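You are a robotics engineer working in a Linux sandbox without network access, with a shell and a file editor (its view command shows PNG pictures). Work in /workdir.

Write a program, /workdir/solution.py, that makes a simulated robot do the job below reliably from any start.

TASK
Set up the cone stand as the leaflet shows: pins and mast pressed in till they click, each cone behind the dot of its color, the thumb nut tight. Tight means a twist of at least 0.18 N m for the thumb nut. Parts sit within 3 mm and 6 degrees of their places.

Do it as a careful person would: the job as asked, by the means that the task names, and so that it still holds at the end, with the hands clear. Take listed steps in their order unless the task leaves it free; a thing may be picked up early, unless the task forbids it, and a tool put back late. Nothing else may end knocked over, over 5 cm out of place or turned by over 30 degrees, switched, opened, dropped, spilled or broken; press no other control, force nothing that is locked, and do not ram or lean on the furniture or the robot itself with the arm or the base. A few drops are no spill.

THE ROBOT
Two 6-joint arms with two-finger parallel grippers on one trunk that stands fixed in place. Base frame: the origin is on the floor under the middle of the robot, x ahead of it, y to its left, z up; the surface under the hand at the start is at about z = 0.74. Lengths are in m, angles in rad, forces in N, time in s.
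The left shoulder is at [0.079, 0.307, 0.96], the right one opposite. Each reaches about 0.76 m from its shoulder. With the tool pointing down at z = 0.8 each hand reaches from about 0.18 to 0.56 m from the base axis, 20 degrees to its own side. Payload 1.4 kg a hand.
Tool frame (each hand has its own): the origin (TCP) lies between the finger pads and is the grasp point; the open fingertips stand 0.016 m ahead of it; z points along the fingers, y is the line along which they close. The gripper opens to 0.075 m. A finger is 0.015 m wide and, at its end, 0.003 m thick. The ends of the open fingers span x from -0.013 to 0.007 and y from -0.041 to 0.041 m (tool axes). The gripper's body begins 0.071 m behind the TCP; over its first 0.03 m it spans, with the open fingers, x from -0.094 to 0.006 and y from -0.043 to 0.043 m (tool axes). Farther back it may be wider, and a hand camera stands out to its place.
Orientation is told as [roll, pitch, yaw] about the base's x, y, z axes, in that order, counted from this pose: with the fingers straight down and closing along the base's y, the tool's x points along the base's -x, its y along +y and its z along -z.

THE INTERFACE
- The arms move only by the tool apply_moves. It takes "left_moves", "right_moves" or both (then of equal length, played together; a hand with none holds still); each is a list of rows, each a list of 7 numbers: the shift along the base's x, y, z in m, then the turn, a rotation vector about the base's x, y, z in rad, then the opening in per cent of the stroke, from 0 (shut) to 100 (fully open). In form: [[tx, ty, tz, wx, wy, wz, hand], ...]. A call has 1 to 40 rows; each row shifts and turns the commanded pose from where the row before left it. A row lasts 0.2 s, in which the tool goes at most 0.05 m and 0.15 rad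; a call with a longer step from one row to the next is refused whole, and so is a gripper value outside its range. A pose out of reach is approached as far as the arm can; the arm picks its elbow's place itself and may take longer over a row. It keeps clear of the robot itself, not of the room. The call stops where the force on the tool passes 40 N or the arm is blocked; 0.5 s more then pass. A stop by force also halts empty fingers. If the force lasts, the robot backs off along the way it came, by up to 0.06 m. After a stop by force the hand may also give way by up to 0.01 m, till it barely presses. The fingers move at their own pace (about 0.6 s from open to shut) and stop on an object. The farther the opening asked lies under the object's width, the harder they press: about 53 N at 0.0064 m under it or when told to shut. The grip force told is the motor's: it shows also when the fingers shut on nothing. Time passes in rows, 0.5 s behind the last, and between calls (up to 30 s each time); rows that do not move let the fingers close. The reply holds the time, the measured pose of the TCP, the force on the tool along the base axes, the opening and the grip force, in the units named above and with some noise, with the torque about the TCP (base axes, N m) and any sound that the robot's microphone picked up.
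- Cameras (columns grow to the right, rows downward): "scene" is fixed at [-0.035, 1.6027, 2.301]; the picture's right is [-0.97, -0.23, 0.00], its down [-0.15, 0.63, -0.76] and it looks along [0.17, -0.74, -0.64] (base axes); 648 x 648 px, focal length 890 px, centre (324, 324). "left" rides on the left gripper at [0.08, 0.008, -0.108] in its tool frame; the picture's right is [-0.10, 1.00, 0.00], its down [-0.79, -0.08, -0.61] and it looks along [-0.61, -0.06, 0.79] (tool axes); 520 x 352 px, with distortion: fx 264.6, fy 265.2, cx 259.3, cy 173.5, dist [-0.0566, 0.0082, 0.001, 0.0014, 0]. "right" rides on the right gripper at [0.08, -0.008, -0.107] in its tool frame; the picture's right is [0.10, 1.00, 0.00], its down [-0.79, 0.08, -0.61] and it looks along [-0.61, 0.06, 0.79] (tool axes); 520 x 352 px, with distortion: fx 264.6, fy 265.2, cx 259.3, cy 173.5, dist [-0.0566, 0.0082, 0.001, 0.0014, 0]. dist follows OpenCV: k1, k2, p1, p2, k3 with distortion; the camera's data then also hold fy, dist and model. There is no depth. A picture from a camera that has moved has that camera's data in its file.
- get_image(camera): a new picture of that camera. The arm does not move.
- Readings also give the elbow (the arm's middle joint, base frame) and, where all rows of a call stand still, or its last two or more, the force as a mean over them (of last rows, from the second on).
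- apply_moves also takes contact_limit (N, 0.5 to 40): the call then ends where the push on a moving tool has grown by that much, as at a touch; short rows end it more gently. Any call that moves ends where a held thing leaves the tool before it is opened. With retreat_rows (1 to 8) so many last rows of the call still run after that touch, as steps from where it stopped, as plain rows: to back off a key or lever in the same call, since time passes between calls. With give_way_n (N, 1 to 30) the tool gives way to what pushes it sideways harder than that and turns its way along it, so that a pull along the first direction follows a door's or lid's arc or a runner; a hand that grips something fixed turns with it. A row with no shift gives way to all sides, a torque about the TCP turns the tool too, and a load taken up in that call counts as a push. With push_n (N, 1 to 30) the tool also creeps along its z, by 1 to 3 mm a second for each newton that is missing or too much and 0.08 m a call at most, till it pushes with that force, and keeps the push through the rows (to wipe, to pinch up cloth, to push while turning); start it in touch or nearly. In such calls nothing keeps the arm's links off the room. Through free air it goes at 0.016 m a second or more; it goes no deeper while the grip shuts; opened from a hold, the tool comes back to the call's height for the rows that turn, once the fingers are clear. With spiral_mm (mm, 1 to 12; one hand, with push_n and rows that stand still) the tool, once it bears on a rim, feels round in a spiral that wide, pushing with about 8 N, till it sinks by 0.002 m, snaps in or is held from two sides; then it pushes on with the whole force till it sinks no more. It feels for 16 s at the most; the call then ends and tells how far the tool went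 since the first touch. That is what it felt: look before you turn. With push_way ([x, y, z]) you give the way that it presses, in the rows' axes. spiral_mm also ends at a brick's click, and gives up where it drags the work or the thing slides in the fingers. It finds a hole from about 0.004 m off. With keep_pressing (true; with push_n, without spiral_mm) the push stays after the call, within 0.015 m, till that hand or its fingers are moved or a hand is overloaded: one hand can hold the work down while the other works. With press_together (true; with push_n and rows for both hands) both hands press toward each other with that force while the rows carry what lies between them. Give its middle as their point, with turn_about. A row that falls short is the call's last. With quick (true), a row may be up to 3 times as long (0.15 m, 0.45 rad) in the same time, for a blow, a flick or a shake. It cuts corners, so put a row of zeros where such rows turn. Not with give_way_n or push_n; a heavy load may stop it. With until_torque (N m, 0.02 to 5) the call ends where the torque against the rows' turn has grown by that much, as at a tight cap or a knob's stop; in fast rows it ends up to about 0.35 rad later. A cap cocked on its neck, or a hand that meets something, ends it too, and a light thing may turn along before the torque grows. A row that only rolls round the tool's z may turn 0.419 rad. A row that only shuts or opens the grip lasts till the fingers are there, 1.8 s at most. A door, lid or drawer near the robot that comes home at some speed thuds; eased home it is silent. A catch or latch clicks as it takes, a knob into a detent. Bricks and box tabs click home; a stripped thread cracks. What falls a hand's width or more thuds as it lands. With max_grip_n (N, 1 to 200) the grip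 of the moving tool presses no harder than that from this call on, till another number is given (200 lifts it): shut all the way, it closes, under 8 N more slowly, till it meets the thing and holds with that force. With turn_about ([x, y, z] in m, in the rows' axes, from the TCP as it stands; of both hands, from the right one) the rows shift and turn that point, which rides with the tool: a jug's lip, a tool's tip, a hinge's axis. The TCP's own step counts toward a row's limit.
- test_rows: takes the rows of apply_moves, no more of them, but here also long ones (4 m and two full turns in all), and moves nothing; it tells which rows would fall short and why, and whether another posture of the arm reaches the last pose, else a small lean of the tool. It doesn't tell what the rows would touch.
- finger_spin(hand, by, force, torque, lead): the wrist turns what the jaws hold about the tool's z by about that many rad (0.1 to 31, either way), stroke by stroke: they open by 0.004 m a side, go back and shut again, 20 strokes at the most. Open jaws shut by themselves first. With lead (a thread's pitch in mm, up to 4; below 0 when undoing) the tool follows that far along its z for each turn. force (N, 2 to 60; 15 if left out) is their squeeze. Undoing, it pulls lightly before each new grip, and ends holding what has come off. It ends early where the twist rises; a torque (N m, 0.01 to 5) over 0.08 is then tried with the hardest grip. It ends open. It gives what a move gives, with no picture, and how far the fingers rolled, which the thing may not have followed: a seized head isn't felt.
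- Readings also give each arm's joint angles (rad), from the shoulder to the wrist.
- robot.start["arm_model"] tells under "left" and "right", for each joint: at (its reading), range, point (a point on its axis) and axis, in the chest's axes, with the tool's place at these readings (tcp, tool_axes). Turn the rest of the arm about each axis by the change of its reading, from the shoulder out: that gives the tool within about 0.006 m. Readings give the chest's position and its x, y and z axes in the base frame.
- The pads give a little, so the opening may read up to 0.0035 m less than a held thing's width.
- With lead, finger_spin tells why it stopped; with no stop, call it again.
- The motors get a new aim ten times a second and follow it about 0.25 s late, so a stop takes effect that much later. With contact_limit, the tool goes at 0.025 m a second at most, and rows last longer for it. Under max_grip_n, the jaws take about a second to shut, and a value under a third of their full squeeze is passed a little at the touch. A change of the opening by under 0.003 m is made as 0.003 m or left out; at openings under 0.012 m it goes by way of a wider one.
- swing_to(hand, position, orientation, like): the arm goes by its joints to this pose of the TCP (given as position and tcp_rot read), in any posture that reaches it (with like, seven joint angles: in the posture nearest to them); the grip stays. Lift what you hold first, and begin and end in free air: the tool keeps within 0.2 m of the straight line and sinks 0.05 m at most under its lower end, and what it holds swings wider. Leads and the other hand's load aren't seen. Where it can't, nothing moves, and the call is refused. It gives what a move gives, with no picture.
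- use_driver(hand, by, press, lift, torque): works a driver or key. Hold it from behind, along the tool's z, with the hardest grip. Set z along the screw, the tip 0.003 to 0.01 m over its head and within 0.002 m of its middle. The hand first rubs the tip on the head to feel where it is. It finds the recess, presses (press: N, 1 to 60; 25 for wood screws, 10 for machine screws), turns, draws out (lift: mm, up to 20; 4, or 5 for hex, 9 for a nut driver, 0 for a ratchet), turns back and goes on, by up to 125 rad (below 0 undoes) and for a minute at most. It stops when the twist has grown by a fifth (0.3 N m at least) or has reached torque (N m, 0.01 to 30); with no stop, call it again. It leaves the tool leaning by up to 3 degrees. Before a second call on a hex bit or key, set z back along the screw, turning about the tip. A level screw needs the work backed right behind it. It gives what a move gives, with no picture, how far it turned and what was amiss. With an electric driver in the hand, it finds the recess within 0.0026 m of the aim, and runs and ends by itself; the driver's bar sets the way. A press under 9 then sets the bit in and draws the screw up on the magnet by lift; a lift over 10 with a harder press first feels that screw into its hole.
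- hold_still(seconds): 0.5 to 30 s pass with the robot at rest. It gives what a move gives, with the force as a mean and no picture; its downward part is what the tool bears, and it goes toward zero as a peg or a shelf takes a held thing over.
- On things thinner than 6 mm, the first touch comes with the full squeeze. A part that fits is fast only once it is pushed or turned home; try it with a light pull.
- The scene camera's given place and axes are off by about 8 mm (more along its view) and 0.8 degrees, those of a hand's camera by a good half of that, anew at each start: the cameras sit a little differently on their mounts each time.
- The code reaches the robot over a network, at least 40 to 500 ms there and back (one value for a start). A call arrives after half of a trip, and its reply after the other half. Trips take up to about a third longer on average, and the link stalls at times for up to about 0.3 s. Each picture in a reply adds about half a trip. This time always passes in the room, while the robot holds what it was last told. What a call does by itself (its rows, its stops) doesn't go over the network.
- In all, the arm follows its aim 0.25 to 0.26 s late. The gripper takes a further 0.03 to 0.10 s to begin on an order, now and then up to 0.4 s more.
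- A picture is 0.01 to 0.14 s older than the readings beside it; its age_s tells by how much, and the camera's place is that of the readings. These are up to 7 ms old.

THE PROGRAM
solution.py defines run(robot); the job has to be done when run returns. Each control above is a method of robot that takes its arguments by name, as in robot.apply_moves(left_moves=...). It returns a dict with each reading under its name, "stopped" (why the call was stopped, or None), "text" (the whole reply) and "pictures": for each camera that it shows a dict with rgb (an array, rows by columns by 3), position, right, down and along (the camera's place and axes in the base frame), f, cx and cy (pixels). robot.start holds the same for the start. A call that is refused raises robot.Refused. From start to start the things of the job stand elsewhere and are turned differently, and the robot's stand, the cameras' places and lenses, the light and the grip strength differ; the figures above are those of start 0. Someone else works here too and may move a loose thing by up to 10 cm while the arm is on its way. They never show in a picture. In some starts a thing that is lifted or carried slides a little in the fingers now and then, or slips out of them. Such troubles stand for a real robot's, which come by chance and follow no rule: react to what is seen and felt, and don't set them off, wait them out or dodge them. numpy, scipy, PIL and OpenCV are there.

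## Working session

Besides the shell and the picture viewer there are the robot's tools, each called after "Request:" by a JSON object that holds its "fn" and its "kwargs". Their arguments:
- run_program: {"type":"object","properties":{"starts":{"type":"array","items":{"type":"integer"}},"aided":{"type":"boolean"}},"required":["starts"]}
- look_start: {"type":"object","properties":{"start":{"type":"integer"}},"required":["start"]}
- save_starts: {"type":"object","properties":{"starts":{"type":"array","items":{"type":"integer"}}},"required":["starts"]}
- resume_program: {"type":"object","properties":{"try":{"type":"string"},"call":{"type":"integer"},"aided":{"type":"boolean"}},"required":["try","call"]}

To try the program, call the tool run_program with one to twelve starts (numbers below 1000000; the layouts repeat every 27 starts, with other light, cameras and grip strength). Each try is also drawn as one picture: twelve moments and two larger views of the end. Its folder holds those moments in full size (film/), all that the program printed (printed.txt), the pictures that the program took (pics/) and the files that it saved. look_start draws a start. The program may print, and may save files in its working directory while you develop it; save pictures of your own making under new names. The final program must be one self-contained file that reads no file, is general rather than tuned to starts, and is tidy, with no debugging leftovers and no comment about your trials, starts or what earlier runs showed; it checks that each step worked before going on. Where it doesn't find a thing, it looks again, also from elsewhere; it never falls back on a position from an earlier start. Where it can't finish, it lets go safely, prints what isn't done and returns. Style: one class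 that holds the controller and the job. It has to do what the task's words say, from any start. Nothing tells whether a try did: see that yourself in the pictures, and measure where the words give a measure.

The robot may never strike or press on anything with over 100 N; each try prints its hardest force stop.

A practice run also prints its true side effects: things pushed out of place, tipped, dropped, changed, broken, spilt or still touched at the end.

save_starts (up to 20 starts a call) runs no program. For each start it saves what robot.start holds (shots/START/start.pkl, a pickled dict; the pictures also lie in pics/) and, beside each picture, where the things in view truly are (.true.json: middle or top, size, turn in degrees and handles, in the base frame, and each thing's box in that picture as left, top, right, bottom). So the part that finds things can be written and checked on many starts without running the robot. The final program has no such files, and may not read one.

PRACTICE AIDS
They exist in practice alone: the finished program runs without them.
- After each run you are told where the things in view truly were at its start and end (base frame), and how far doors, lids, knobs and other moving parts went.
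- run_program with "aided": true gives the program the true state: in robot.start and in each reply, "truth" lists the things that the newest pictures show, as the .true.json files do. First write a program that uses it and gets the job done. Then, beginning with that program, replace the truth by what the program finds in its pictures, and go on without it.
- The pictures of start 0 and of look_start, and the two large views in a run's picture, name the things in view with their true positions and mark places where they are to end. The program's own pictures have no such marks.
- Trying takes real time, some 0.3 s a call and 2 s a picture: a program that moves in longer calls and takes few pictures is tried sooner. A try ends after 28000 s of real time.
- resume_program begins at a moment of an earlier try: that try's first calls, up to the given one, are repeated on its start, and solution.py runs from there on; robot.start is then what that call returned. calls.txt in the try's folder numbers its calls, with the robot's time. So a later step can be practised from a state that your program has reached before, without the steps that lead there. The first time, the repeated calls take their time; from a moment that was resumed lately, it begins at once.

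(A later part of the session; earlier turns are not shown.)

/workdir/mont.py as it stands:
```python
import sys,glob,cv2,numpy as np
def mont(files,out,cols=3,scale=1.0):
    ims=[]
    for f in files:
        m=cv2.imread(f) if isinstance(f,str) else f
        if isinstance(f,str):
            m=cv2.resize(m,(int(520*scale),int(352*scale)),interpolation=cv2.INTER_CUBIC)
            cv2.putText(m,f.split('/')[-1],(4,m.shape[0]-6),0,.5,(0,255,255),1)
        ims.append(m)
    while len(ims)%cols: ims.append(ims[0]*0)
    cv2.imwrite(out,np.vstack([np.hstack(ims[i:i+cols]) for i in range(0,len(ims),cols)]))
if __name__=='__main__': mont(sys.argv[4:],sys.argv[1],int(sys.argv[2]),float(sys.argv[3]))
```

Request:
{"fn": "run_program", "kwargs": {"starts": [6,11], "aided": true}}

```text
start 6: the program ran to its end; ended at 270 s after 180 calls; force stops 0; side effects: none; picture: runs/004_start6/film.png
truly, at the start (base frame, m): cone stand base middle [0.406, 0.02, 0.762], turned -90.0 degrees; cone holder middle [0.229, 0.504, 0.755], turned -150.0 degrees; yellow thread cone middle [0.457, -0.376, 0.791], turned 76.0 degrees; cone holder middle [0.266, 0.053, 0.755], turned -160.0 degrees; green thread cone middle [0.361, -0.222, 0.791], turned -90.0 degrees; cone holder middle [0.253, 0.271, 0.763], turned -123.0 degrees; red thread cone middle [0.35, -0.357, 0.791], turned -90.0 degrees; cone holder middle [0.533, 0.358, 0.755], turned -143.0 degrees; blue thread cone middle [0.473, -0.264, 0.791], turned 64.0 degrees; thread guide bar middle [0.213, -0.387, 0.753], turned 101.0 degrees; spool pin middle [0.386, 0.425, 0.793], turned -90.0 degrees; spool pin middle [0.386, 0.365, 0.793], turned -90.0 degrees; spool pin middle [0.386, 0.305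, 0.793], turned -90.0 degrees; spool pin middle [0.386, 0.245, 0.793], turned -90.0 degrees; square mast middle [0.466, 0.365, 0.843], turned -90.0 degrees; thumb nut middle [0.461, 0.265, 0.755], turned -90.0 degrees
truly, at the end (base frame, m): cone stand base middle [0.406, 0.02, 0.762], turned -90.0 degrees; cone holder middle [0.229, 0.504, 0.755], turned -150.0 degrees; yellow thread cone middle [0.457, -0.376, 0.791], turned 76.0 degrees; cone holder middle [0.266, 0.053, 0.755], turned -160.0 degrees; green thread cone middle [0.361, -0.222, 0.791], turned -90.0 degrees; cone holder middle [0.253, 0.271, 0.763], turned -123.0 degrees; red thread cone middle [0.35, -0.357, 0.791], turned -90.0 degrees; cone holder middle [0.533, 0.358, 0.755], turned -143.0 degrees; blue thread cone middle [0.473, -0.264, 0.791], turned 64.0 degrees; thread guide bar middle [0.213, -0.387, 0.753], turned 101.0 degrees; spool pin middle [0.386, 0.425, 0.793], turned -90.0 degrees; spool pin middle [0.386, 0.365, 0.793], turned -90.0 degrees; spool pin middle [0.386, 0.305, 0.793], turned -90.0 degrees; spool pin middle [0.386, 0.245, 0.793], turned -90.0 degrees; square mast middle [0.466, 0.365, 0.843], turned -90.0 degrees; thumb nut middle [0.461, 0.265, 0.755], turned -90.0 degrees
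 -2.9  5.5  3.2 -3.9]
J 0 18 [  7.6   0.2  -2.3   4.3  -4.9 -10. ]
J 0 24 [15.6  0.3 -3.2  4.9 -2.6 -9. ]
J 0 12 [12.9 -0.4 -2.6  4.8 -0.8 -9.7]
J 0 0 [ 3.1 -1.7 -1.   5.5 -0.7 -9.5]
J 0 -12 [-13.2  -0.8  -2.6   7.5  -5.2 -11.8]
J 1 6 [ 0.8 -0.4  0.5 -0.3  0.1 -3.1]
J 1 12 [ 1.4  0.2  0.4  2.2  0.8 -2.7]
J 1 18 [ 1.8  0.3  1.   1.4  0.9 -2.3]
J 1 24 [ 0.3  9.7 -1.6  5.9  0.1 -6.3]
J 1 12 [-1.4  7.8 -0.6  5.  -0.9 -4.9]
J 1 0 [-1.4  7.5 -1.8  9.4 -0.6 -6. ]
J 1 -12 [-2.7 -1.9 -1.8  8.7 -0.9 -6.7]
J 2 6 [-1.  -0.4 -0.2  3.  -1.7 -1.1]
J 2 12 [-1.  -0.8  0.7  7.9 -2.8 -3.4]
J 2 18 [ 1.2 -0.9 13.   7.5  0.2 -1.1]
J 2 24 [ 1.1 -1.8 15.6  5.9 -0.8 -5.1]
J 2 12 [-2.3 -1.  13.4  9.7 -2.3 -5.6]
J 2 0 [-3.7  0.1 -1.9 10.6 -3.4 -7. ]
J 2 -12 [ -3.5  -1.   -9.8  10.9  -2.7 -10.2]
J 3 6 [ 0.8  0.7 -0.7 11.   2.6  1.8]
J 3 12 [ 1.1 -0.9  0.8 10.7 -0.   0.3]
J 3 18 [ 0.4  1.3 -1.8 22.9  0.6  1.5]
J 3 24 [ 0.8  1.  -1.8 23.2  0.6  1.9]
J 3 12 [ 0.6 -0.3 -0.5 21.3 -0.1  1.9]
J 3 0 [ 1.2 -0.5 -0.4 18.9  1.   1.7]
J 3 -12 [ 1.7  0.2 -2.9  8.4 -0.7  1.2]
J 4 6 [-0.6  0.4  0.1  4.9  0.1 -1.1]
J 4 12 [-0.8 -0.7 -0.1  5.3  1.9 -1.2]
J 4 18 [-0.   0.1 -0.3  5.   6.5 -0.6]
J 4 24 [-2.  -0.8  0.1  5.   7.  -2.6]
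J 4 12 [ 0.1 -0.4 -0.2  5.2  6.6 -0.5]
J 4 0 [-0.6 -0.7  0.4  6.7  2.8 -1.3]
J 4 -12 [-1.4 -0.9  0.   6.5 -8.3 -4.6]
J 5 6 [-0.5  0.6 -0.9  1.3 -1.8 -0.5]
J 5 12 [ 0.3 -0.7  0.8  1.7 -1.2  0.1]
J 5 18 [-2.2  0.7 -0.7  3.2 -1.3  1.6]
J 5 24 [-1.8  0.7 -0.3  2.7 -1.   2.9]
J 5 12 [-0.3  1.  -1.2  5.   0.   3.2]
J 5 0 [-2.7  0.6  0.1  7.  -2.  -3.3]
J 5 -12 [ -2.1   1.4  -1.5  12.5  -2.1 -16.9]
right down [ 0.3801 -0.1705  0.8737] err [ 2.3 -8.9  7. ] dq [ 18.  11.  15. -36.   1.  73.] F [-0.3, 0.3, 2.0] op 0.0749  t 256.3
right down [ 0.3801 -0.1704  0.8671] err [ 2.3 -8.8  8.4] dq [ 17.  15.  15. -39.   0.  75.] F [0.4, 0.3, 2.5] op 0.0749  t 257.8
right down [ 0.3798 -0.1708  0.8577] err [ 2.  -9.2  7. ] dq [ 18.  15.  10. -34.  -0.  75.] F [1.3, 1.2, 1.9] op 0.0749  t 259.3
right down [ 0.3803 -0.1707  0.8507] err [ 2.5 -9.1  8. ] dq [ 18.  16.  12. -37.   0.  76.] F [-0.5, -0.1, 2.4] op 0.0749  t 260.9
right  [ 0.3608 -0.0706  0.9252] err [  0.8 -10.6   5.2] dq [25. 17. -9. -9. 22. 88.] F [-9.0, -5.9, -3.0] op 0.0749  t 263.4
left  [0.3288 0.1626 0.9712] err [-1.2  2.6  1.2] dq [ 5.  9. -1. -7. -6. -5.] F [-1.4, 0.2, 0.5] op 0.0749  t 266.9
right grip [ 0.3613 -0.0702  0.9255] err [  1.3 -10.2   5.5] dq [ 25.  16.  -5. -10.  23.  88.] F [-1.1, -1.2, -0.8] op 0.0  t 269.4

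start 11: the program ran to its end; ended at 208 s after 180 calls; force stops 0; side effects: none; picture: runs/004_start11/film.png
truly, at the start (base frame, m): cone stand base middle [0.385, -0.03, 0.762], turned -91.0 degrees; cone holder middle [0.349, 0.479, 0.755], turned 66.0 degrees; yellow thread cone middle [0.464, -0.429, 0.791], turned -113.0 degrees; cone holder middle [0.208, 0.267, 0.759], turned 36.0 degrees; green thread cone middle [0.355, -0.286, 0.791], turned 151.0 degrees; cone holder middle [0.242, -0.005, 0.755], turned 132.0 degrees; red thread cone middle [0.351, -0.405, 0.791], turned -90.0 degrees; cone holder middle [0.324, 0.321, 0.763], turned 85.0 degrees; blue thread cone middle [0.456, -0.295, 0.791], turned -90.0 degrees; thread guide bar middle [0.266, -0.345, 0.756], turned -90.0 degrees; spool pin middle [0.386, 0.375, 0.793], turned -90.0 degrees; spool pin middle [0.386, 0.315, 0.793], turned -90.0 degrees; spool pin middle [0.386, 0.255, 0.793], turned -90.0 degrees; spool pin middle [0.386, 0.195, 0.793], turned -90.0 degrees; square mast middle [0.466, 0.315, 0.843], turned -90.0 degrees; thumb nut middle [0.47, 0.224, 0.755], turned -40.0 degrees
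truly, at the end (base frame, m): cone stand base middle [0.439, -0.018, 0.762], turned -91.0 degrees; cone holder middle [0.349, 0.479, 0.755], turned 66.0 degrees; yellow thread cone middle [0.464, -0.429, 0.791], turned -113.0 degrees; cone holder middle [0.208, 0.267, 0.759], turned 36.0 degrees; green thread cone middle [0.355, -0.286, 0.791], turned 151.0 degrees; cone holder middle [0.242, -0.005, 0.755], turned 132.0 degrees; red thread cone middle [0.351, -0.405, 0.791], turned -90.0 degrees; cone holder middle [0.324, 0.321, 0.763], turned 85.0 degrees; blue thread cone middle [0.456, -0.295, 0.791], turned -90.0 degrees; thread guide bar middle [0.266, -0.345, 0.756], turned -90.0 degrees; spool pin middle [0.386, 0.375, 0.793], turned -90.0 degrees; spool pin middle [0.386, 0.315, 0.793], turned -90.0 degrees; spool pin middle [0.386, 0.255, 0.793], turned -90.0 degrees; spool pin middle [0.386, 0.195, 0.793], turned -90.0 degrees; square mast middle [0.466, 0.315, 0.843], turned -90.0 degrees; thumb nut middle [0.47, 0.224, 0.755], turned -40.0 degrees
2.1 -3.5  2.3  1.3  3.3]
J 0 12 [ 5.4  1.4 -2.3  2.  -1.1  2.2]
J 0 18 [13.2 -0.1 -1.5  1.5  1.1  3. ]
J 0 24 [19.3  0.6 -1.6  0.9  0.8  2.1]
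J 0 12 [13.9  1.7 -3.1  2.5 -1.2  1.7]
J 0 0 [ 6.5  1.1 -2.3  2.2 -0.   5.1]
J 0 -12 [-5.9  1.3 -2.8  1.5 -0.2  4.8]
J 1 6 [-1.5  0.   0.7 -0.5 -2.5 -1.4]
J 1 12 [ 4.1  0.6 -0.3  1.4  2.6  0.9]
J 1 18 [-1.   4.2 -0.9  2.7  0.3  4.5]
J 1 24 [ 1.8  9.1 -1.4  3.3  0.4  3.1]
J 1 12 [ 0.1  7.2  0.5  1.4 -0.3  1.7]
J 1 0 [2.5 6.2 0.4 5.2 2.1 2. ]
J 1 -12 [ 1.6  6.8 -2.5  8.8 -0.4  2.9]
J 2 6 [-0.1  0.6  0.1  1.2  0.2 -0.1]
J 2 12 [-2.5  1.7 -0.7  3.3 -2.8 -0.6]
J 2 18 [-1.   0.7  5.9  2.4  0.6 -1.3]
J 2 24 [-2.5 -0.3 12.2  4.5 -2.5 -1. ]
J 2 12 [-0.8  1.2 10.1  6.9  0.2  0.5]
J 2 0 [-2.   1.4  1.   8.7 -0.9 -0.3]
J 2 -12 [-0.8  2.  -5.9  8.  -0.9 -0.9]
J 3 6 [ 1.9  0.8 -0.2 -0.6 -0.  -0.1]
J 3 12 [ 1.9 -0.2  1.6  6.6  0.8 -0.3]
J 3 18 [ 1.   1.6 -1.4 15.7  1.9  0.4]
J 3 24 [ 0.8  0.5 -0.3 23.8  0.7 -0.1]
J 3 12 [ 0.3  0.8 -1.2 22.7 -1.7 -0.4]
J 3 0 [ 2.2  1.2 -0.8 11.4  1.9  1.7]
J 3 -12 [ 1.8  1.4 -0.6  2.2  0.2 -0.3]
J 4 6 [ 1.5  0.7 -0.2  0.1  3.6  1.4]
J 4 12 [ 0.7 -0.  -0.2  1.5  7.4  0.6]
J 4 18 [-0.4 -0.3  0.2  1.4  7.7  1.5]
J 4 24 [-2.  -2.2  2.3 -0.3 12.1  0. ]
J 4 12 [ 0.8 -0.   1.  -0.1 10.4  0.7]
J 4 0 [0.5 0.4 0.4 0.2 8.9 2.3]
J 4 -12 [ 0.3  0.5 -0.9  2.8 -3.7  0.2]
J 5 6 [-1.3  0.5 -1.   6.6 -0.2  3.3]
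J 5 12 [-1.3  0.5 -1.   6.6 -0.2  3.3]
J 5 18 [ 0.9 -0.2  0.3  5.6  2.3 13.9]
J 5 24 [ 1.1 -0.1  0.6  5.1  3.2 22.7]
J 5 12 [-0.7  0.5 -0.5  5.9 -0.3 18.1]
J 5 0 [-2.8  0.9 -2.3  7.3  0.4 14.2]
J 5 -12 [-1.6 -0.5 -0.7  5.3 -0.1 -1.7]
right down [ 0.3923 -0.154   0.9285] err [ 0.3 -0.5  5.2] dq [  2.   5.  14. -17.  -2.  -7.] F [3.3, 1.8, 3.1] op 0.0748  t 197.5
right down [ 0.3926 -0.1534  0.921 ] err [0.6 0.1 5.7] dq [  1.   9.  11. -13.  -1.  -7.] F [0.3, 0.9, 2.8] op 0.0748  t 198.7
right down [ 0.3931 -0.1536  0.9133] err [ 1.1 -0.1  6. ] dq [  2.   8.  13. -14.  -2.  -8.] F [1.1, 0.6, 2.6] op 0.0748  t 199.9
right down [ 0.3927 -0.1534  0.9062] err [0.7 0.1 6.9] dq [  1.  10.  15. -19.  -2.  -7.] F [0.8, -0.6, 2.0] op 0.0748  t 201.1
right  [ 0.3591 -0.0608  0.9221] err [-0.9 -0.8  2.1] dq [  3.  14. -14.   7.   8.   3.] F [-5.6, -4.1, -3.0] op 0.0748  t 202.9
left  [0.328  0.1623 0.9719] err [-2.   2.3  1.9] dq [  1.  13.  -2.  -9. -10.  -5.] F [-2.0, -1.0, -1.0] op 0.0747  t 206.2
right grip [ 0.3596 -0.0608  0.9214] err [-0.4 -0.8  1.4] dq [ 3.  8. -7.  3.  6.  5.] F [-3.5, -2.7, -0.8] op 0.0  t 207.9
```

```bash
cd /workdir; ls -l --time-style=full-iso runs/004*/log.pkl; grep -v '^J' runs/004_start6/printed.txt | cut -c1-330; sed -n 21,62p runs/004_start11/printed.txt| cut -c1-130; python3 mont.py v/a.jpg 3 1.2 $(ls runs/004_start11/pics/*left.png | sed -n '2,6p') $(ls runs/004_start11/pics/*left.png | tail -1)
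```

```text
-rw-r--r-- 1 agent agent 28347384 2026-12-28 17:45:31.234759733 +0000 runs/004_start11/log.pkl
-rw-r--r-- 1 agent agent 28350161 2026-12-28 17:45:58.814760896 +0000 runs/004_start6/log.pkl
left  [0.3003 0.3597 0.9696] err [ 0.3 -0.3 -0.4] dq [ -8. -13.  10.  -9. -12. -12.] F [4.2, 1.0, 1.3] op 0.0749  t 2.1
right  [ 0.2997 -0.3613  0.97  ] err [-0.3 -1.3  0. ] dq [ -1. -10.   9.  -9. -11.  -9.] F [5.7, 0.0, 3.0] op 0.0749  t 4.6
left  [0.3418 0.0218 0.9324] err [-4.2  1.8  2.4] dq [  1.  13. -10.  -8.  12.   4.] F [-7.0, 6.8, -2.6] op 0.0749  t 8.0
left  [0.3652 0.0168 0.8375] err [-0.8 -3.2  7.5] dq [ -4.  14.   9. -12.   8.   5.] F [2.6, -3.9, 1.5] op 0.0749  t 10.1
left grip [0.3653 0.017  0.8372] err [-0.7 -3.   7.2] dq [ -4.  14.   8. -11.   8.   5.] F [0.7, -0.8, 2.8] op 0.0749  t 11.6
left grip [0.3655 0.0177 0.8371] err [-0.5 -2.3  7.1] dq [ -2.  14.   8. -13.   8.   4.] F [-0.6, -0.4, 1.4] op 0.0528  t 13.9
left grip [0.3651 0.0181 0.8366] err [-0.9 -1.9  6.6] dq [ -2.  14.   5. -11.   9.   5.] F [-1.1, -1.0, 2.3] op 0.0301  t 16.3
left grip [0.3651 0.0181 0.8364] err [-0.9 -1.9  6.4] dq [ -2.  14.   4. -10.   9.   5.] F [-1.1, 0.3, 0.9] op 0.0109  t 18.6
left grip [0.3653 0.0182 0.8363] err [-0.7 -1.8  6.3] dq [ -2.  12.   6. -12.   7.   4.] F [-1.4, 1.2, 0.9] op 0.0  t 20.9
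left grip [0.3652 0.0183 0.8362] err [-0.8 -1.7  6.2] dq [ -2.  13.   5. -11.   7.   4.] F [-0.9, 0.2, 1.0] op 0.0749  t 23.6
left  [0.3037 0.2481 0.9695] err [ 3.7 -1.9 -0.5] dq [-0. -6.  3. 13.  9.  9.] F [3.9, -0.8, 0.9] op 0.0749  t 72.0
right  [0.3431 0.0172 0.9319] err [-2.9 -2.8  1.9] dq [  4.  24. -32.  12.  13.   7.] F [-4.8, -4.0, -1.3] op 0.0749  t 75.7
right  [0.3658 0.0233 0.8377] err [-0.2  3.3  7.7] dq [ -4.  13.  10. -10.   5.   4.] F [-0.4, 0.1, 2.6] op 0.0749  t 78.0
right grip [0.3657 0.0232 0.8375] err [-0.3  3.2  7.5] dq [ -3.  12.  10. -11.   7.   4.] F [-0.3, 0.5, 3.1] op 0.0749  t 79.5
right grip [0.3658 0.023  0.8373] err [-0.2  3.   7.3] dq [ -3.  12.  10. -10.   7.   4.] F [-2.2, -0.9, 1.2] op 0.0528  t 81.9
right grip [0.3659 0.0226 0.8372] err [-0.1  2.6  7.2] dq [ -2.  11.  10. -12.   5.   4.] F [-1.0, -0.7, 0.6] op 0.0301  t 84.2
right grip [0.366  0.0225 0.837 ] err [-0.   2.5  7. ] dq [ -2.  11.  10. -11.   5.   5.] F [-2.3, -0.3, 1.5] op 0.0109  t 86.5
right grip [0.3661 0.0225 0.8352] err [0.1 2.5 5.2] dq [-2. 11.  2.  0.  6.  6.] F [-1.7, -1.7, 1.3] op 0.0  t 88.7
right grip [0.3661 0.0224 0.835 ] err [0.1 2.4 5. ] dq [-1. 10.  4. -2.  6.  4.] F [-1.2, -2.3, -0.4] op 0.0749  t 91.5
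right  [0.3197 0.0901 0.8617] err [  1.4 -10.6   5.8] dq [ 24.  47. -61.  33.  33.  96.] F [-6.5, -11.6, -1.5] op 0.0749  t 132.1 right hand out of reach, approached as far as the arm can: row 9 (row 9: the arm would meet the other arm; short by 0.011 m and 0.07 rad)
right  [ 0.3038 -0.2578  0.9723] err [ 3.8 -7.8  2.3] dq [ 34. -18.  25. -14.  29. 110.] F [0.7, 0.7, -0.4] op 0.0749  t 148.0
right arrive [ 0.419  -0.0922  0.9051] err [ -1.  -12.2   5.1] dq [ 21.  15.   2. -35.  12.  74.] F [-6.1, -2.3, -0.7] op 0.0749  t 150.3
right still [ 0.4207 -0.0911  0.9048] err [  0.7 -11.1   4.8] dq [ 21.   9.   9. -35.  14.  74.] F [-4.5, -2.4, -0.7] op 0.0749  t 153.2
right dither 1.5 1 [ 0.4178 -0.0857  0.8926] err [  0.5 -10.9   2.1] dq [ 21.   7.   0. -24.  17.  82.] F [-2.7, -1.7, -1.5] op 0.0749  t 156.1
right dither 1.5 1 [ 0.4169 -0.0871  0.891 ] err [ 0.7 -9.8  0.9] dq [ 18.   1.   6. -26.  14.  81.] F [-1.4, -0.6, -0.9] op 0.0749  t 158.8
right dither 1.5 1 [ 0.4094 -0.0943  0.8906] err [  0.7 -11.4  -0.7] dq [ 22.  -3.   5. -28.  15.  83.] F [2.4, 2.0, -0.4] op 0.0749  t 161.5
right dither 2.5 1 [ 0.4067 -0.0883  0.8939] err [  0.2 -11.2   0.5] dq [ 20.   5.  -1. -23.  13.  83.] F [4.8, 2.3, 0.3] op 0.0749  t 164.2
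right dither 2.5 1 [ 0.4143 -0.0825  0.8971] err [  0.6 -10.1   1.6] dq [ 19.   5.   3. -25.  15.  83.] F [-0.4, 0.0, 1.2] op 0.0749  t 166.9
right dither 2.5 1 [ 0.4089 -0.0769  0.8924] err [ -0.6 -10.1   1.9] dq [ 17.  10.  -4. -22.  14.  78.] F [3.3, 1.3, 0.5] op 0.0749  t 169.6
right dither 1.5 2 [ 0.4014 -0.0692  0.8918] err [  0.4 -11.7   0.5] dq [ 21.   6.  -4. -22.  13.  80.] F [-5.1, -3.3, -2.8] op 0.0749  t 173.9
right dither 1.5 2 [ 0.4067 -0.0687  0.8937] err [  0.2 -11.8   0.2] dq [ 20.   7.  -6. -21.  13.  80.] F [1.3, 1.6, 0.2] op 0.0749  t 178.3
right dither 1.5 2 [ 0.3967 -0.0753  0.8964] err [ -0.4 -12.1  -0.6] dq [ 20.   4.  -5. -24.  13.  83.] F [-2.7, -2.5, -1.7] op 0.0749  t 182.6
right new [ 0.3987 -0.0874  0.909 ] err [ -1.3 -10.6  -6.1] dq [ 13. -11.  -3. -21.   3.  73.] F [1.0, 0.1, -2.8] op 0.0749  t 183.9
right ff [ 0.4023 -0.085   0.9179] err [ -2.  -12.2  -5.9] dq [ 17. -11.  -1. -31.   9.  81.] F [2.9, 2.4, -2.3] op 0.0749  t 185.0
    want [ 13.5 -11.4  -3.4 -21.3   3.   73.4] moved [  0.4 -13.4 -13.4   0.9   0.7   0.5] left [ 2.3 -8.2  2.8]
right ff [ 0.4006 -0.0861  0.9155] err [ 2.6 -9.   8.2] dq [ 18.  16.  10. -27.  11.  80.] F [-3.2, -1.2, 1.0] op 0.0749  t 186.1
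    want [ 13.1   2.1  10.  -22.2   2.3  72.9] moved [-1.2 -1.5 10.9 -4.4 -2.7  0.7] left [ 0.6 -9.3  0.4]
right ff [ 0.4009 -0.0859  0.9157] err [ -1.1 -11.5   3.7] dq [ 18.  17.  -6. -25.  11.  80.] F [-2.0, -1.3, 0.0] op 0.0749  t 187.2
    want [ 14.3   3.5  -0.9 -17.8   5.   72.1] moved [ 0.  -0.6  0.3 -1.7 -0.   0. ] left [ 0.9 -9.1  0.6]
right new [ 0.388  -0.0891  0.8993] err [  1.9 -12.7  -1.5] dq [ 24.  -7.   8. -31.  10.  85.] F [6.2, 2.5, 0.6] op 0.0749  t 188.6
right ff [ 0.3868 -0.0876  0.9024] err [  1.6 -11.6  -0.4] dq [ 23.  -4.   9. -30.  15.  90.] F [5.0, 1.7, 0.9] op 0.0749  t 189.6
    want [ 24.   -7.3   8.2 -30.7   9.6  85. ] moved [  4.9 -15.7  10.8  -9.1   0.8   2.8] left [  0.7 -11.2   1.6]
right ff [ 0.388  -0.0867  0.9027] err [ -1.6 -13.7   3.1] dq [ 23.  18.  -9. -29.  15.  85.] F [-7.4, -5.3, -1.6] op 0.0749  t 190.8
    want [ 19.    8.3  -2.6 -21.7   8.8  82.2] moved [-0.4  2.7 -4.6 -1.1 -0.2  5.3] left [  1.9 -10.3   1.9]
right ff [ 0.3869 -0.0867  0.9011] err [ 3.  -9.8  7.9] dq [ 22.  17.   9. -28.  16.  85.] F [-0.7, -1.5, 0.9] op 0.0749  t 191.9
    want [ 19.5   5.6   2.  -20.6   9.   77. ] moved [ 1.5  1.6  3.8 -1.4 -0.1 -0.4] left [  0.8 -10.3   0.3]
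right new [ 0.3964 -0.0941  0.8955] err [ 1.6 -8.7  9.3] dq [ 13.  20.  10. -33.   1.  69.] F [-0.3, 0.7, 2.1] op 0.0749  t 193.2
right ff [ 0.394  -0.0949  0.8879] err [ 2.  -9.4  9.3] dq [ 16.  22.   8. -31.   5.  77.] F [-2.2, -1.4, 2.4] op 0.0749  t 194.2
    want [ 13.5  20.4  10.4 -33.    0.9  68.5] moved [  1.2  11.2  13.8 -10.9  -0.9  -0.9] left [-0.8 -9.5  1.7]
right ff [ 0.3961 -0.0947  0.8882] err [ -2.2 -12.7   3.3] dq [ 18.  18.  -8. -30.   6.  78.] F [-0.1, 0.7, 0.1] op 0.0749  t 195.4
    want [ 12.3   9.2  -3.4 -22.1   1.8  69.4] moved [-1.6  4.  -6.3 -0.7  1.7 -0.6] left [ 1.3 -9.3  2. ]
right ff [ 0.3947 -0.0946  0.8854] err [ 3.  -9.5  6.8] dq [ 17.  15.   8. -26.   5.  80.] F [-4.1, -1.8, 0.6] op 0.0749  t 196.5
    want [ 13.9   5.3   2.9 -21.4   0.1  69.9] moved [ 0.4  3.3  6.2 -4.4 -4.7 -2.5] left [-0.1 -9.2 -0.8]
right new [ 0.377  -0.1071  0.8736] err [ 0.3 -8.7 -0.3] dq [ 14.  -9.  16. -37.   6.  78.] F [5.9, 3.9, 0.5] op 0.0749  t 197.8
right ff [ 0.3755 -0.1078  0.8737] err [-0.3 -9.8 -2. ] dq [ 17. -14.  16. -40.  11.  83.] F [2.0, 2.0, -0.1] op 0.0749  t 198.9
    want [ 13.8  -9.3  16.1 -37.    6.   77.6] moved [ 1.  -8.3 11.3 -6.   1.8  2.9] left [-1.2 -9.4 -0.2]
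right ff [ 0.3756 -0.1078  0.8727] err [ 0.3 -9.5 -0.7] dq [ 17.  -7.  10. -32.  12.  83.] F [3.2, 2.5, -0.9] op 0.0749  t 200.0
    want [ 12.8  -1.    4.8 -31.    4.2  74.7] moved [-0.7 -0.6  5.6 -7.9 -1.3 -0.6] left [-1.1 -9.4 -1.2]
right ff [ 0.3756 -0.1075  0.8727] err [ -3.8 -11.8  -3.5] dq [ 18.  -3.  -4. -32.  14.  84.] F [-1.1, -1.2, -2.7] op 0.0749  t 201.2
    want [ 13.4  -0.3  -0.8 -23.1   5.5  75.3] moved [-0.2  0.6 -0.8  0.3 -2.1 -0.2] left [-1.1 -9.1 -1.2]
right down [ 0.3801 -0.1705  0.8737] err [ 2.3 -8.9  7. ] dq [ 18.  11.  15. -36.   1.  73.] F [-0.3, 0.3, 2.0] op 0.0749  t 256.3
right down [ 0.3801 -0.1704  0.8671] err [ 2.3 -8.8  8.4] dq [ 17.  15.  15. -39.   0.  75.] F [0.4, 0.3, 2.5] op 0.0749  t 257.8
right down [ 0.3798 -0.1708  0.8577] err [ 2.  -9.2  7. ] dq [ 18.  15.  10. -34.  -0.  75.] F [1.3, 1.2, 1.9] op 0.0749  t 259.3
right down [ 0.3803 -0.1707  0.8507] err [ 2.5 -9.1  8. ] dq [ 18.  16.  12. -37.   0.  76.] F [-0.5, -0.1, 2.4] op 0.0749  t 260.9
right  [ 0.3608 -0.0706  0.9252] err [  0.8 -10.6   5.2] dq [25. 17. -9. -9. 22. 88.] F [-9.0, -5.9, -3.0] op 0.0749  t 263.4
left  [0.3288 0.1626 0.9712] err [-1.2  2.6  1.2] dq [ 5.  9. -1. -7. -6. -5.] F [-1.4, 0.2, 0.5] op 0.0749  t 266.9
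right grip [ 0.3613 -0.0702  0.9255] err [  1.3 -10.2   5.5] dq [ 25.  16.  -5. -10.  23.  88.] F [-1.1, -1.2, -0.8] op 0.0  t 269.4
right arrive [ 0.4183 -0.0832  0.9027] err [-1.7 -3.2  2.7] dq [ 2. 12. -6. -8. -8. -8.] F [-4.4, -2.8, -0.9] op 0.0748  t 113.4
right still [ 0.4184 -0.083   0.9028] err [-1.6 -3.   2.8] dq [ 2. 11. -5. -9. -8. -8.] F [-4.3, -2.2, -0.5] op 0.0748  t 116.0
right dither 1.5 1 [ 0.4186 -0.0713  0.9073] err [-0.4 -0.4 -1.8] dq [ 2. -2. -4.  3.  4. -2.] F [1.3, 0.0, -0.8] op 0.0748  t 118
right dither 1.5 1 [ 0.4243 -0.0676  0.916 ] err [-0.7 -0.2  0. ] dq [ 0.  3. -4.  1.  2. -0.] F [-2.7, -1.0, -2.4] op 0.0748  t 1
right dither 1.5 1 [ 0.4332 -0.0764  0.9089] err [-0.5  0.6  0.6] dq [-2. -1.  4. -5. -0. -0.] F [-0.7, -0.4, -0.7] op 0.0748  t 1
right dither 2.5 1 [ 0.4302 -0.0852  0.9096] err [-0.7 -0.1 -0.7] dq [-1. -4.  5. -7. -2. -0.] F [0.0, -0.3, -0.9] op 0.0748  t 12
right dither 2.5 1 [ 0.425  -0.0905  0.9049] err [-1.1 -0.7 -1.2] dq [ 0. -2. -1. -4. -1. -1.] F [-1.4, -1.9, -1.6] op 0.0748  t 1
right dither 2.5 1 [ 0.4165 -0.0859  0.9077] err [-1.6 -0.9 -1.4] dq [ 0. -2. -1. -6.  0. -3.] F [2.0, 1.8, 0.3] op 0.0748  t 130.
right dither 1.5 2 [ 0.4202 -0.0942  0.9084] err [-0.   0.1  0.7] dq [-0. -2.  7. -7.  0.  0.] F [0.0, 0.8, 0.3] op 0.0748  t 134.
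right dither 1.5 2 [ 0.423  -0.101   0.9045] err [-0.9  0.2 -0.9] dq [-2. -2. -1. -2. -2. -5.] F [-1.1, -0.2, -1.0] op 0.0748  t 1
right dither 1.5 2 [ 0.4132 -0.1094  0.8995] err [-1.1  0.1 -0.2] dq [-4. -1.  1. -5. -6. -4.] F [-1.7, -0.8, -0.6] op 0.0748  t 1
right new [ 0.4087 -0.1119  0.9055] err [-2.2 -0.9 -9.6] dq [ -2. -22.  -5.   1.  -4.  -2.] F [-1.6, -0.5, -3.7] op 0.0748  t 143.
right ff [ 0.412  -0.1113  0.9169] err [-1.8 -0.9 -6.2] dq [ -2. -13.  -4.  -1.  -5.  -4.] F [5.0, 3.8, -0.4] op 0.0748  t 144.4
    want [ -1.9 -21.8  -5.    0.9  -3.6  -2.1] moved [ -4.1 -21.8 -11.9   5.8  -5.2  -6.4] left [ 1.1 -0.3  1.8]
right ff [ 0.4112 -0.1095  0.9148] err [1.8 1.1 2.4] dq [ 1. -1. 10. -3.  3.  2.] F [3.1, 1.4, 2.4] op 0.0748  t 145.2
    want [ 2.1 -0.1  6.9 -5.   1.6  4.2] moved [  5.3   0.4   8.3 -10.8   3.9  10.7] left [ 0.3  1.5 -0.3]
right ff [ 0.4098 -0.1118  0.9145] err [-1.7 -0.1 -3.6] dq [-4. -5. -7.  3. -6. -7.] F [-1.2, 0.2, -1.8] op 0.0748  t 146.1
    want [-3.2 -0.5 -1.3  5.8 -2.2 -6.4] moved [-3.6  1.1 -2.1 12.1 -2.3 -7.2] left [-1.1 -0.8 -0.6]
right new [ 0.4067 -0.1272  0.9265] err [ 3.1  3.  -1.7] dq [ -7. -14.  12.   5. -11.  -7.] F [-0.5, 0.8, -1.1] op 0.0748  t 147.1
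right ff [ 0.4013 -0.1307  0.9262] err [ 1.8  2.3 -3. ] dq [ -6. -10.   0.  12.  -8.  -7.] F [-0.2, 2.1, -1.0] op 0.0748  t 147.9
    want [ -7.4 -14.4  11.6   5.4 -11.3  -6.6] moved [ -5.  -17.2  22.5   2.3  -9.3  -7.7] left [-2.3 -0.5 -2. ]
right ff [ 0.4021 -0.13    0.9269] err [-2.2  0.1  0.5] dq [ -6.  15. -19.  12.  -7.   2.] F [-4.1, -1.1, 0.9] op 0.0748  t 148.7
    want [ -2.3   2.9 -10.9   3.1  -2.    1.1] moved [-0.1  0.8 -3.4 -0.4 -0.9  3.7] left [-1.5  0.2 -1.3]
right ff [ 0.4028 -0.13    0.928 ] err [-2.   1.   1.6] dq [ -6.  12. -10.   5.  -7. -11.] F [-4.8, -0.5, -2.0] op 0.0748  t 149.5
    want [-2.3  2.  -7.5  3.4 -1.1 -2.6] moved [ 0.1  3.2 -9.   7.6  2.2  0.1] left [-0.8  0.2 -0.2]
right new [ 0.3888 -0.143   0.9456] err [ 2.7  3.4 -1.1] dq [ -7. -12.   9.   7.  -7. -11.] F [4.8, 3.6, 1.3] op 0.0748  t 150.5
right ff [ 0.3847 -0.146   0.9455] err [ 2.9  3.2 -1.9] dq [ -9. -11.   5.  12. -12. -12.] F [3.5, 2.1, -0.5] op 0.0748  t 151.3
    want [ -7.1 -11.6   8.9   7.2  -6.7 -11.1] moved [ -2.3 -13.4  15.6   3.9  -1.   -7. ] left [-1.4  0.4 -1.2]
right ff [ 0.3848 -0.1461  0.945 ] err [-2.3  0.7 -0.7] dq [ -9.  12. -18.  13. -14. -13.] F [-4.8, -1.2, -0.9] op 0.0748  t 152.1
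    want [-4.8  1.8 -6.7  3.3 -5.7 -4.1] moved [ 0.6  1.2  0.5 -0.8  2.3  0.6] left [-1.3  0.3 -1.7]
right ff [ 0.3853 -0.1464  0.947 ] err [-1.9  0.3 -1.2] dq [ -8.   5. -11.   6. -14. -11.] F [-3.9, -0.7, -2.1] op 0.0748  t 152.9
    want [-5.4  0.6 -7.2  4.1 -7.9 -4.7] moved [-1.4 -0.6 -7.1  6.7 -0.6 -1.3] left [-0.8  0.   0.3]
right new [ 0.3966 -0.1522  0.9385] err [0.4 0.7 6.5] dq [ -5.  10.  12. -12. -10.  -5.] F [4.4, 3.0, 2.6] op 0.0748  t 153.9
right ff [ 0.3946 -0.1531  0.9309] err [-0.5  1.1  6.2] dq [-6. 14.  6. -9. -7. -8.] F [-0.3, 1.4, 2.7] op 0.0748  t 154.7
    want [ -5.1  10.2  11.9 -12.2  -9.6  -4.8] moved [ -3.6   8.8  17.4 -12.2  -9.2  -4.9] left [-1.6 -0.2 -1.1]
right ff [ 0.3958 -0.1521  0.933 ] err [-3.4  0.5  0.9] dq [ -6.  12. -11.  -1.  -4.  -1.] F [-5.3, -2.7, -2.9] op 0.0748  t 155.6
    want [-1.5  1.4 -5.5  0.  -0.5  0.1] moved [ 1.8 -1.2 -6.   1.   1.6  1. ] left [-0.4  0.8  1. ]
right ff [ 0.3965 -0.1524  0.9327] err [0.2 1.1 5.7] dq [-4. 14.  4. -3. -5. -5.] F [-7.2, -0.3, 0.4] op 0.0748  t 156.6
    want [-3.3  2.6  0.5 -0.9 -2.1 -0.9] moved [-3.3  1.6 -0.7 -1.5 -3.9  0.7] left [0.3 0.5 0.7]
J 0 6 [ 4.5  2.1 -3.5  2.3  1.3  3.3]
J 0 12 [ 5.4  1.4 -2.3  2.  -1.1  2.2]
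J 0 18 [13.2 -0.1 -1.5  1.5  1.1  3. ]
```

View /workdir/v/a.jpg

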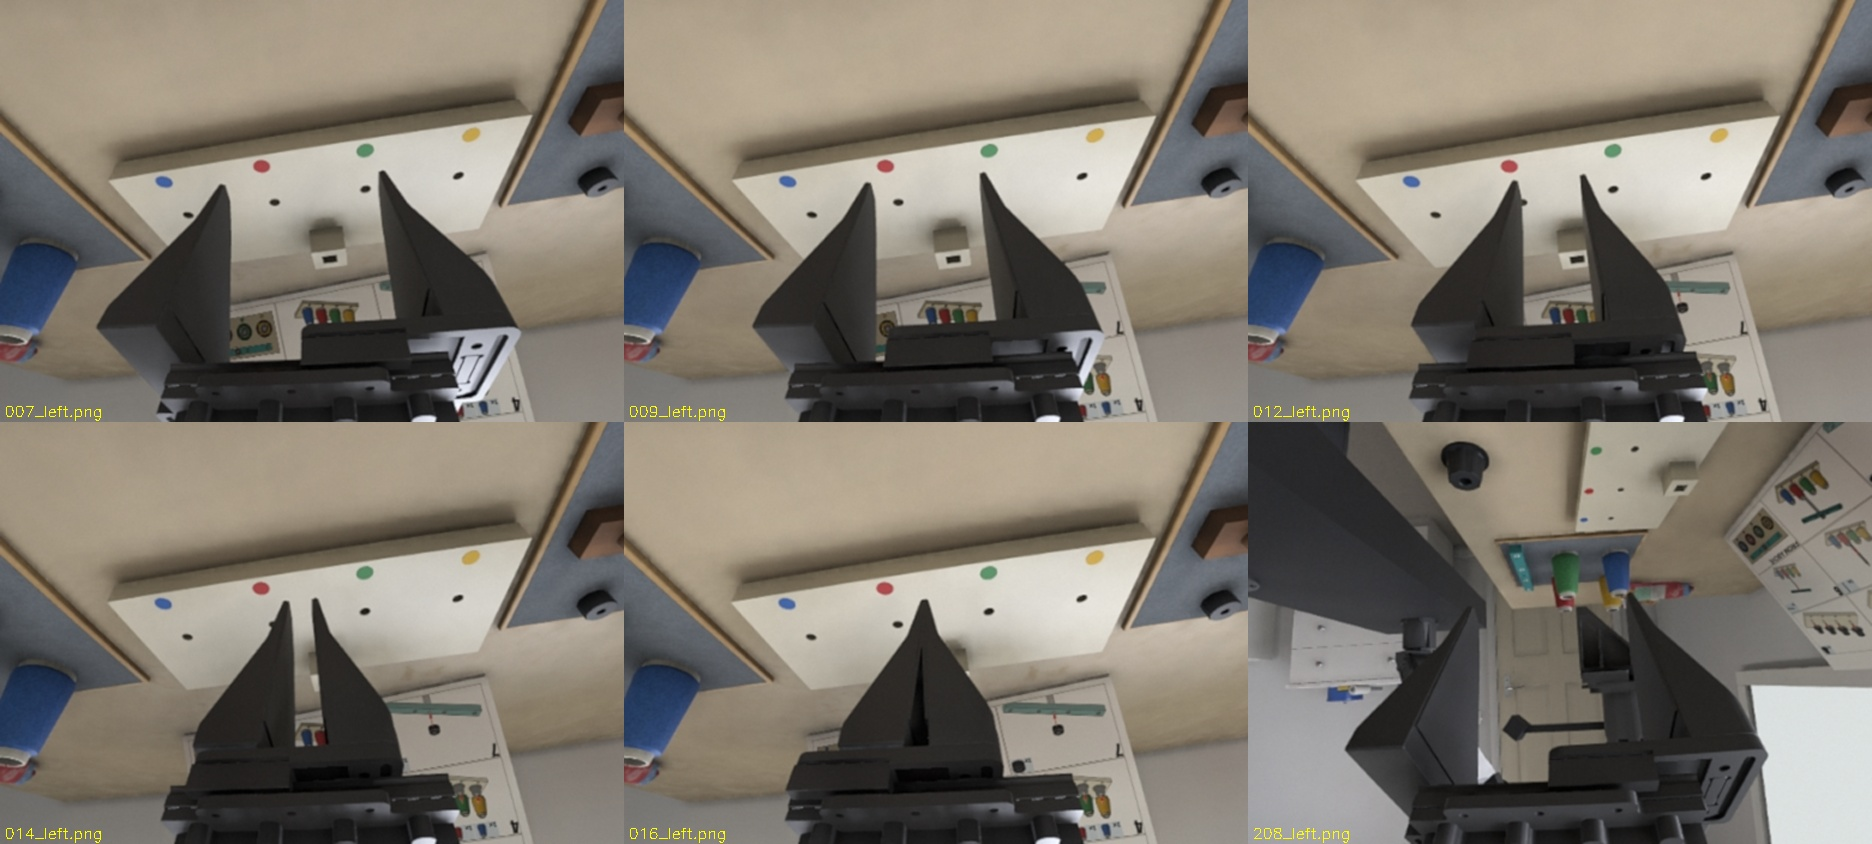

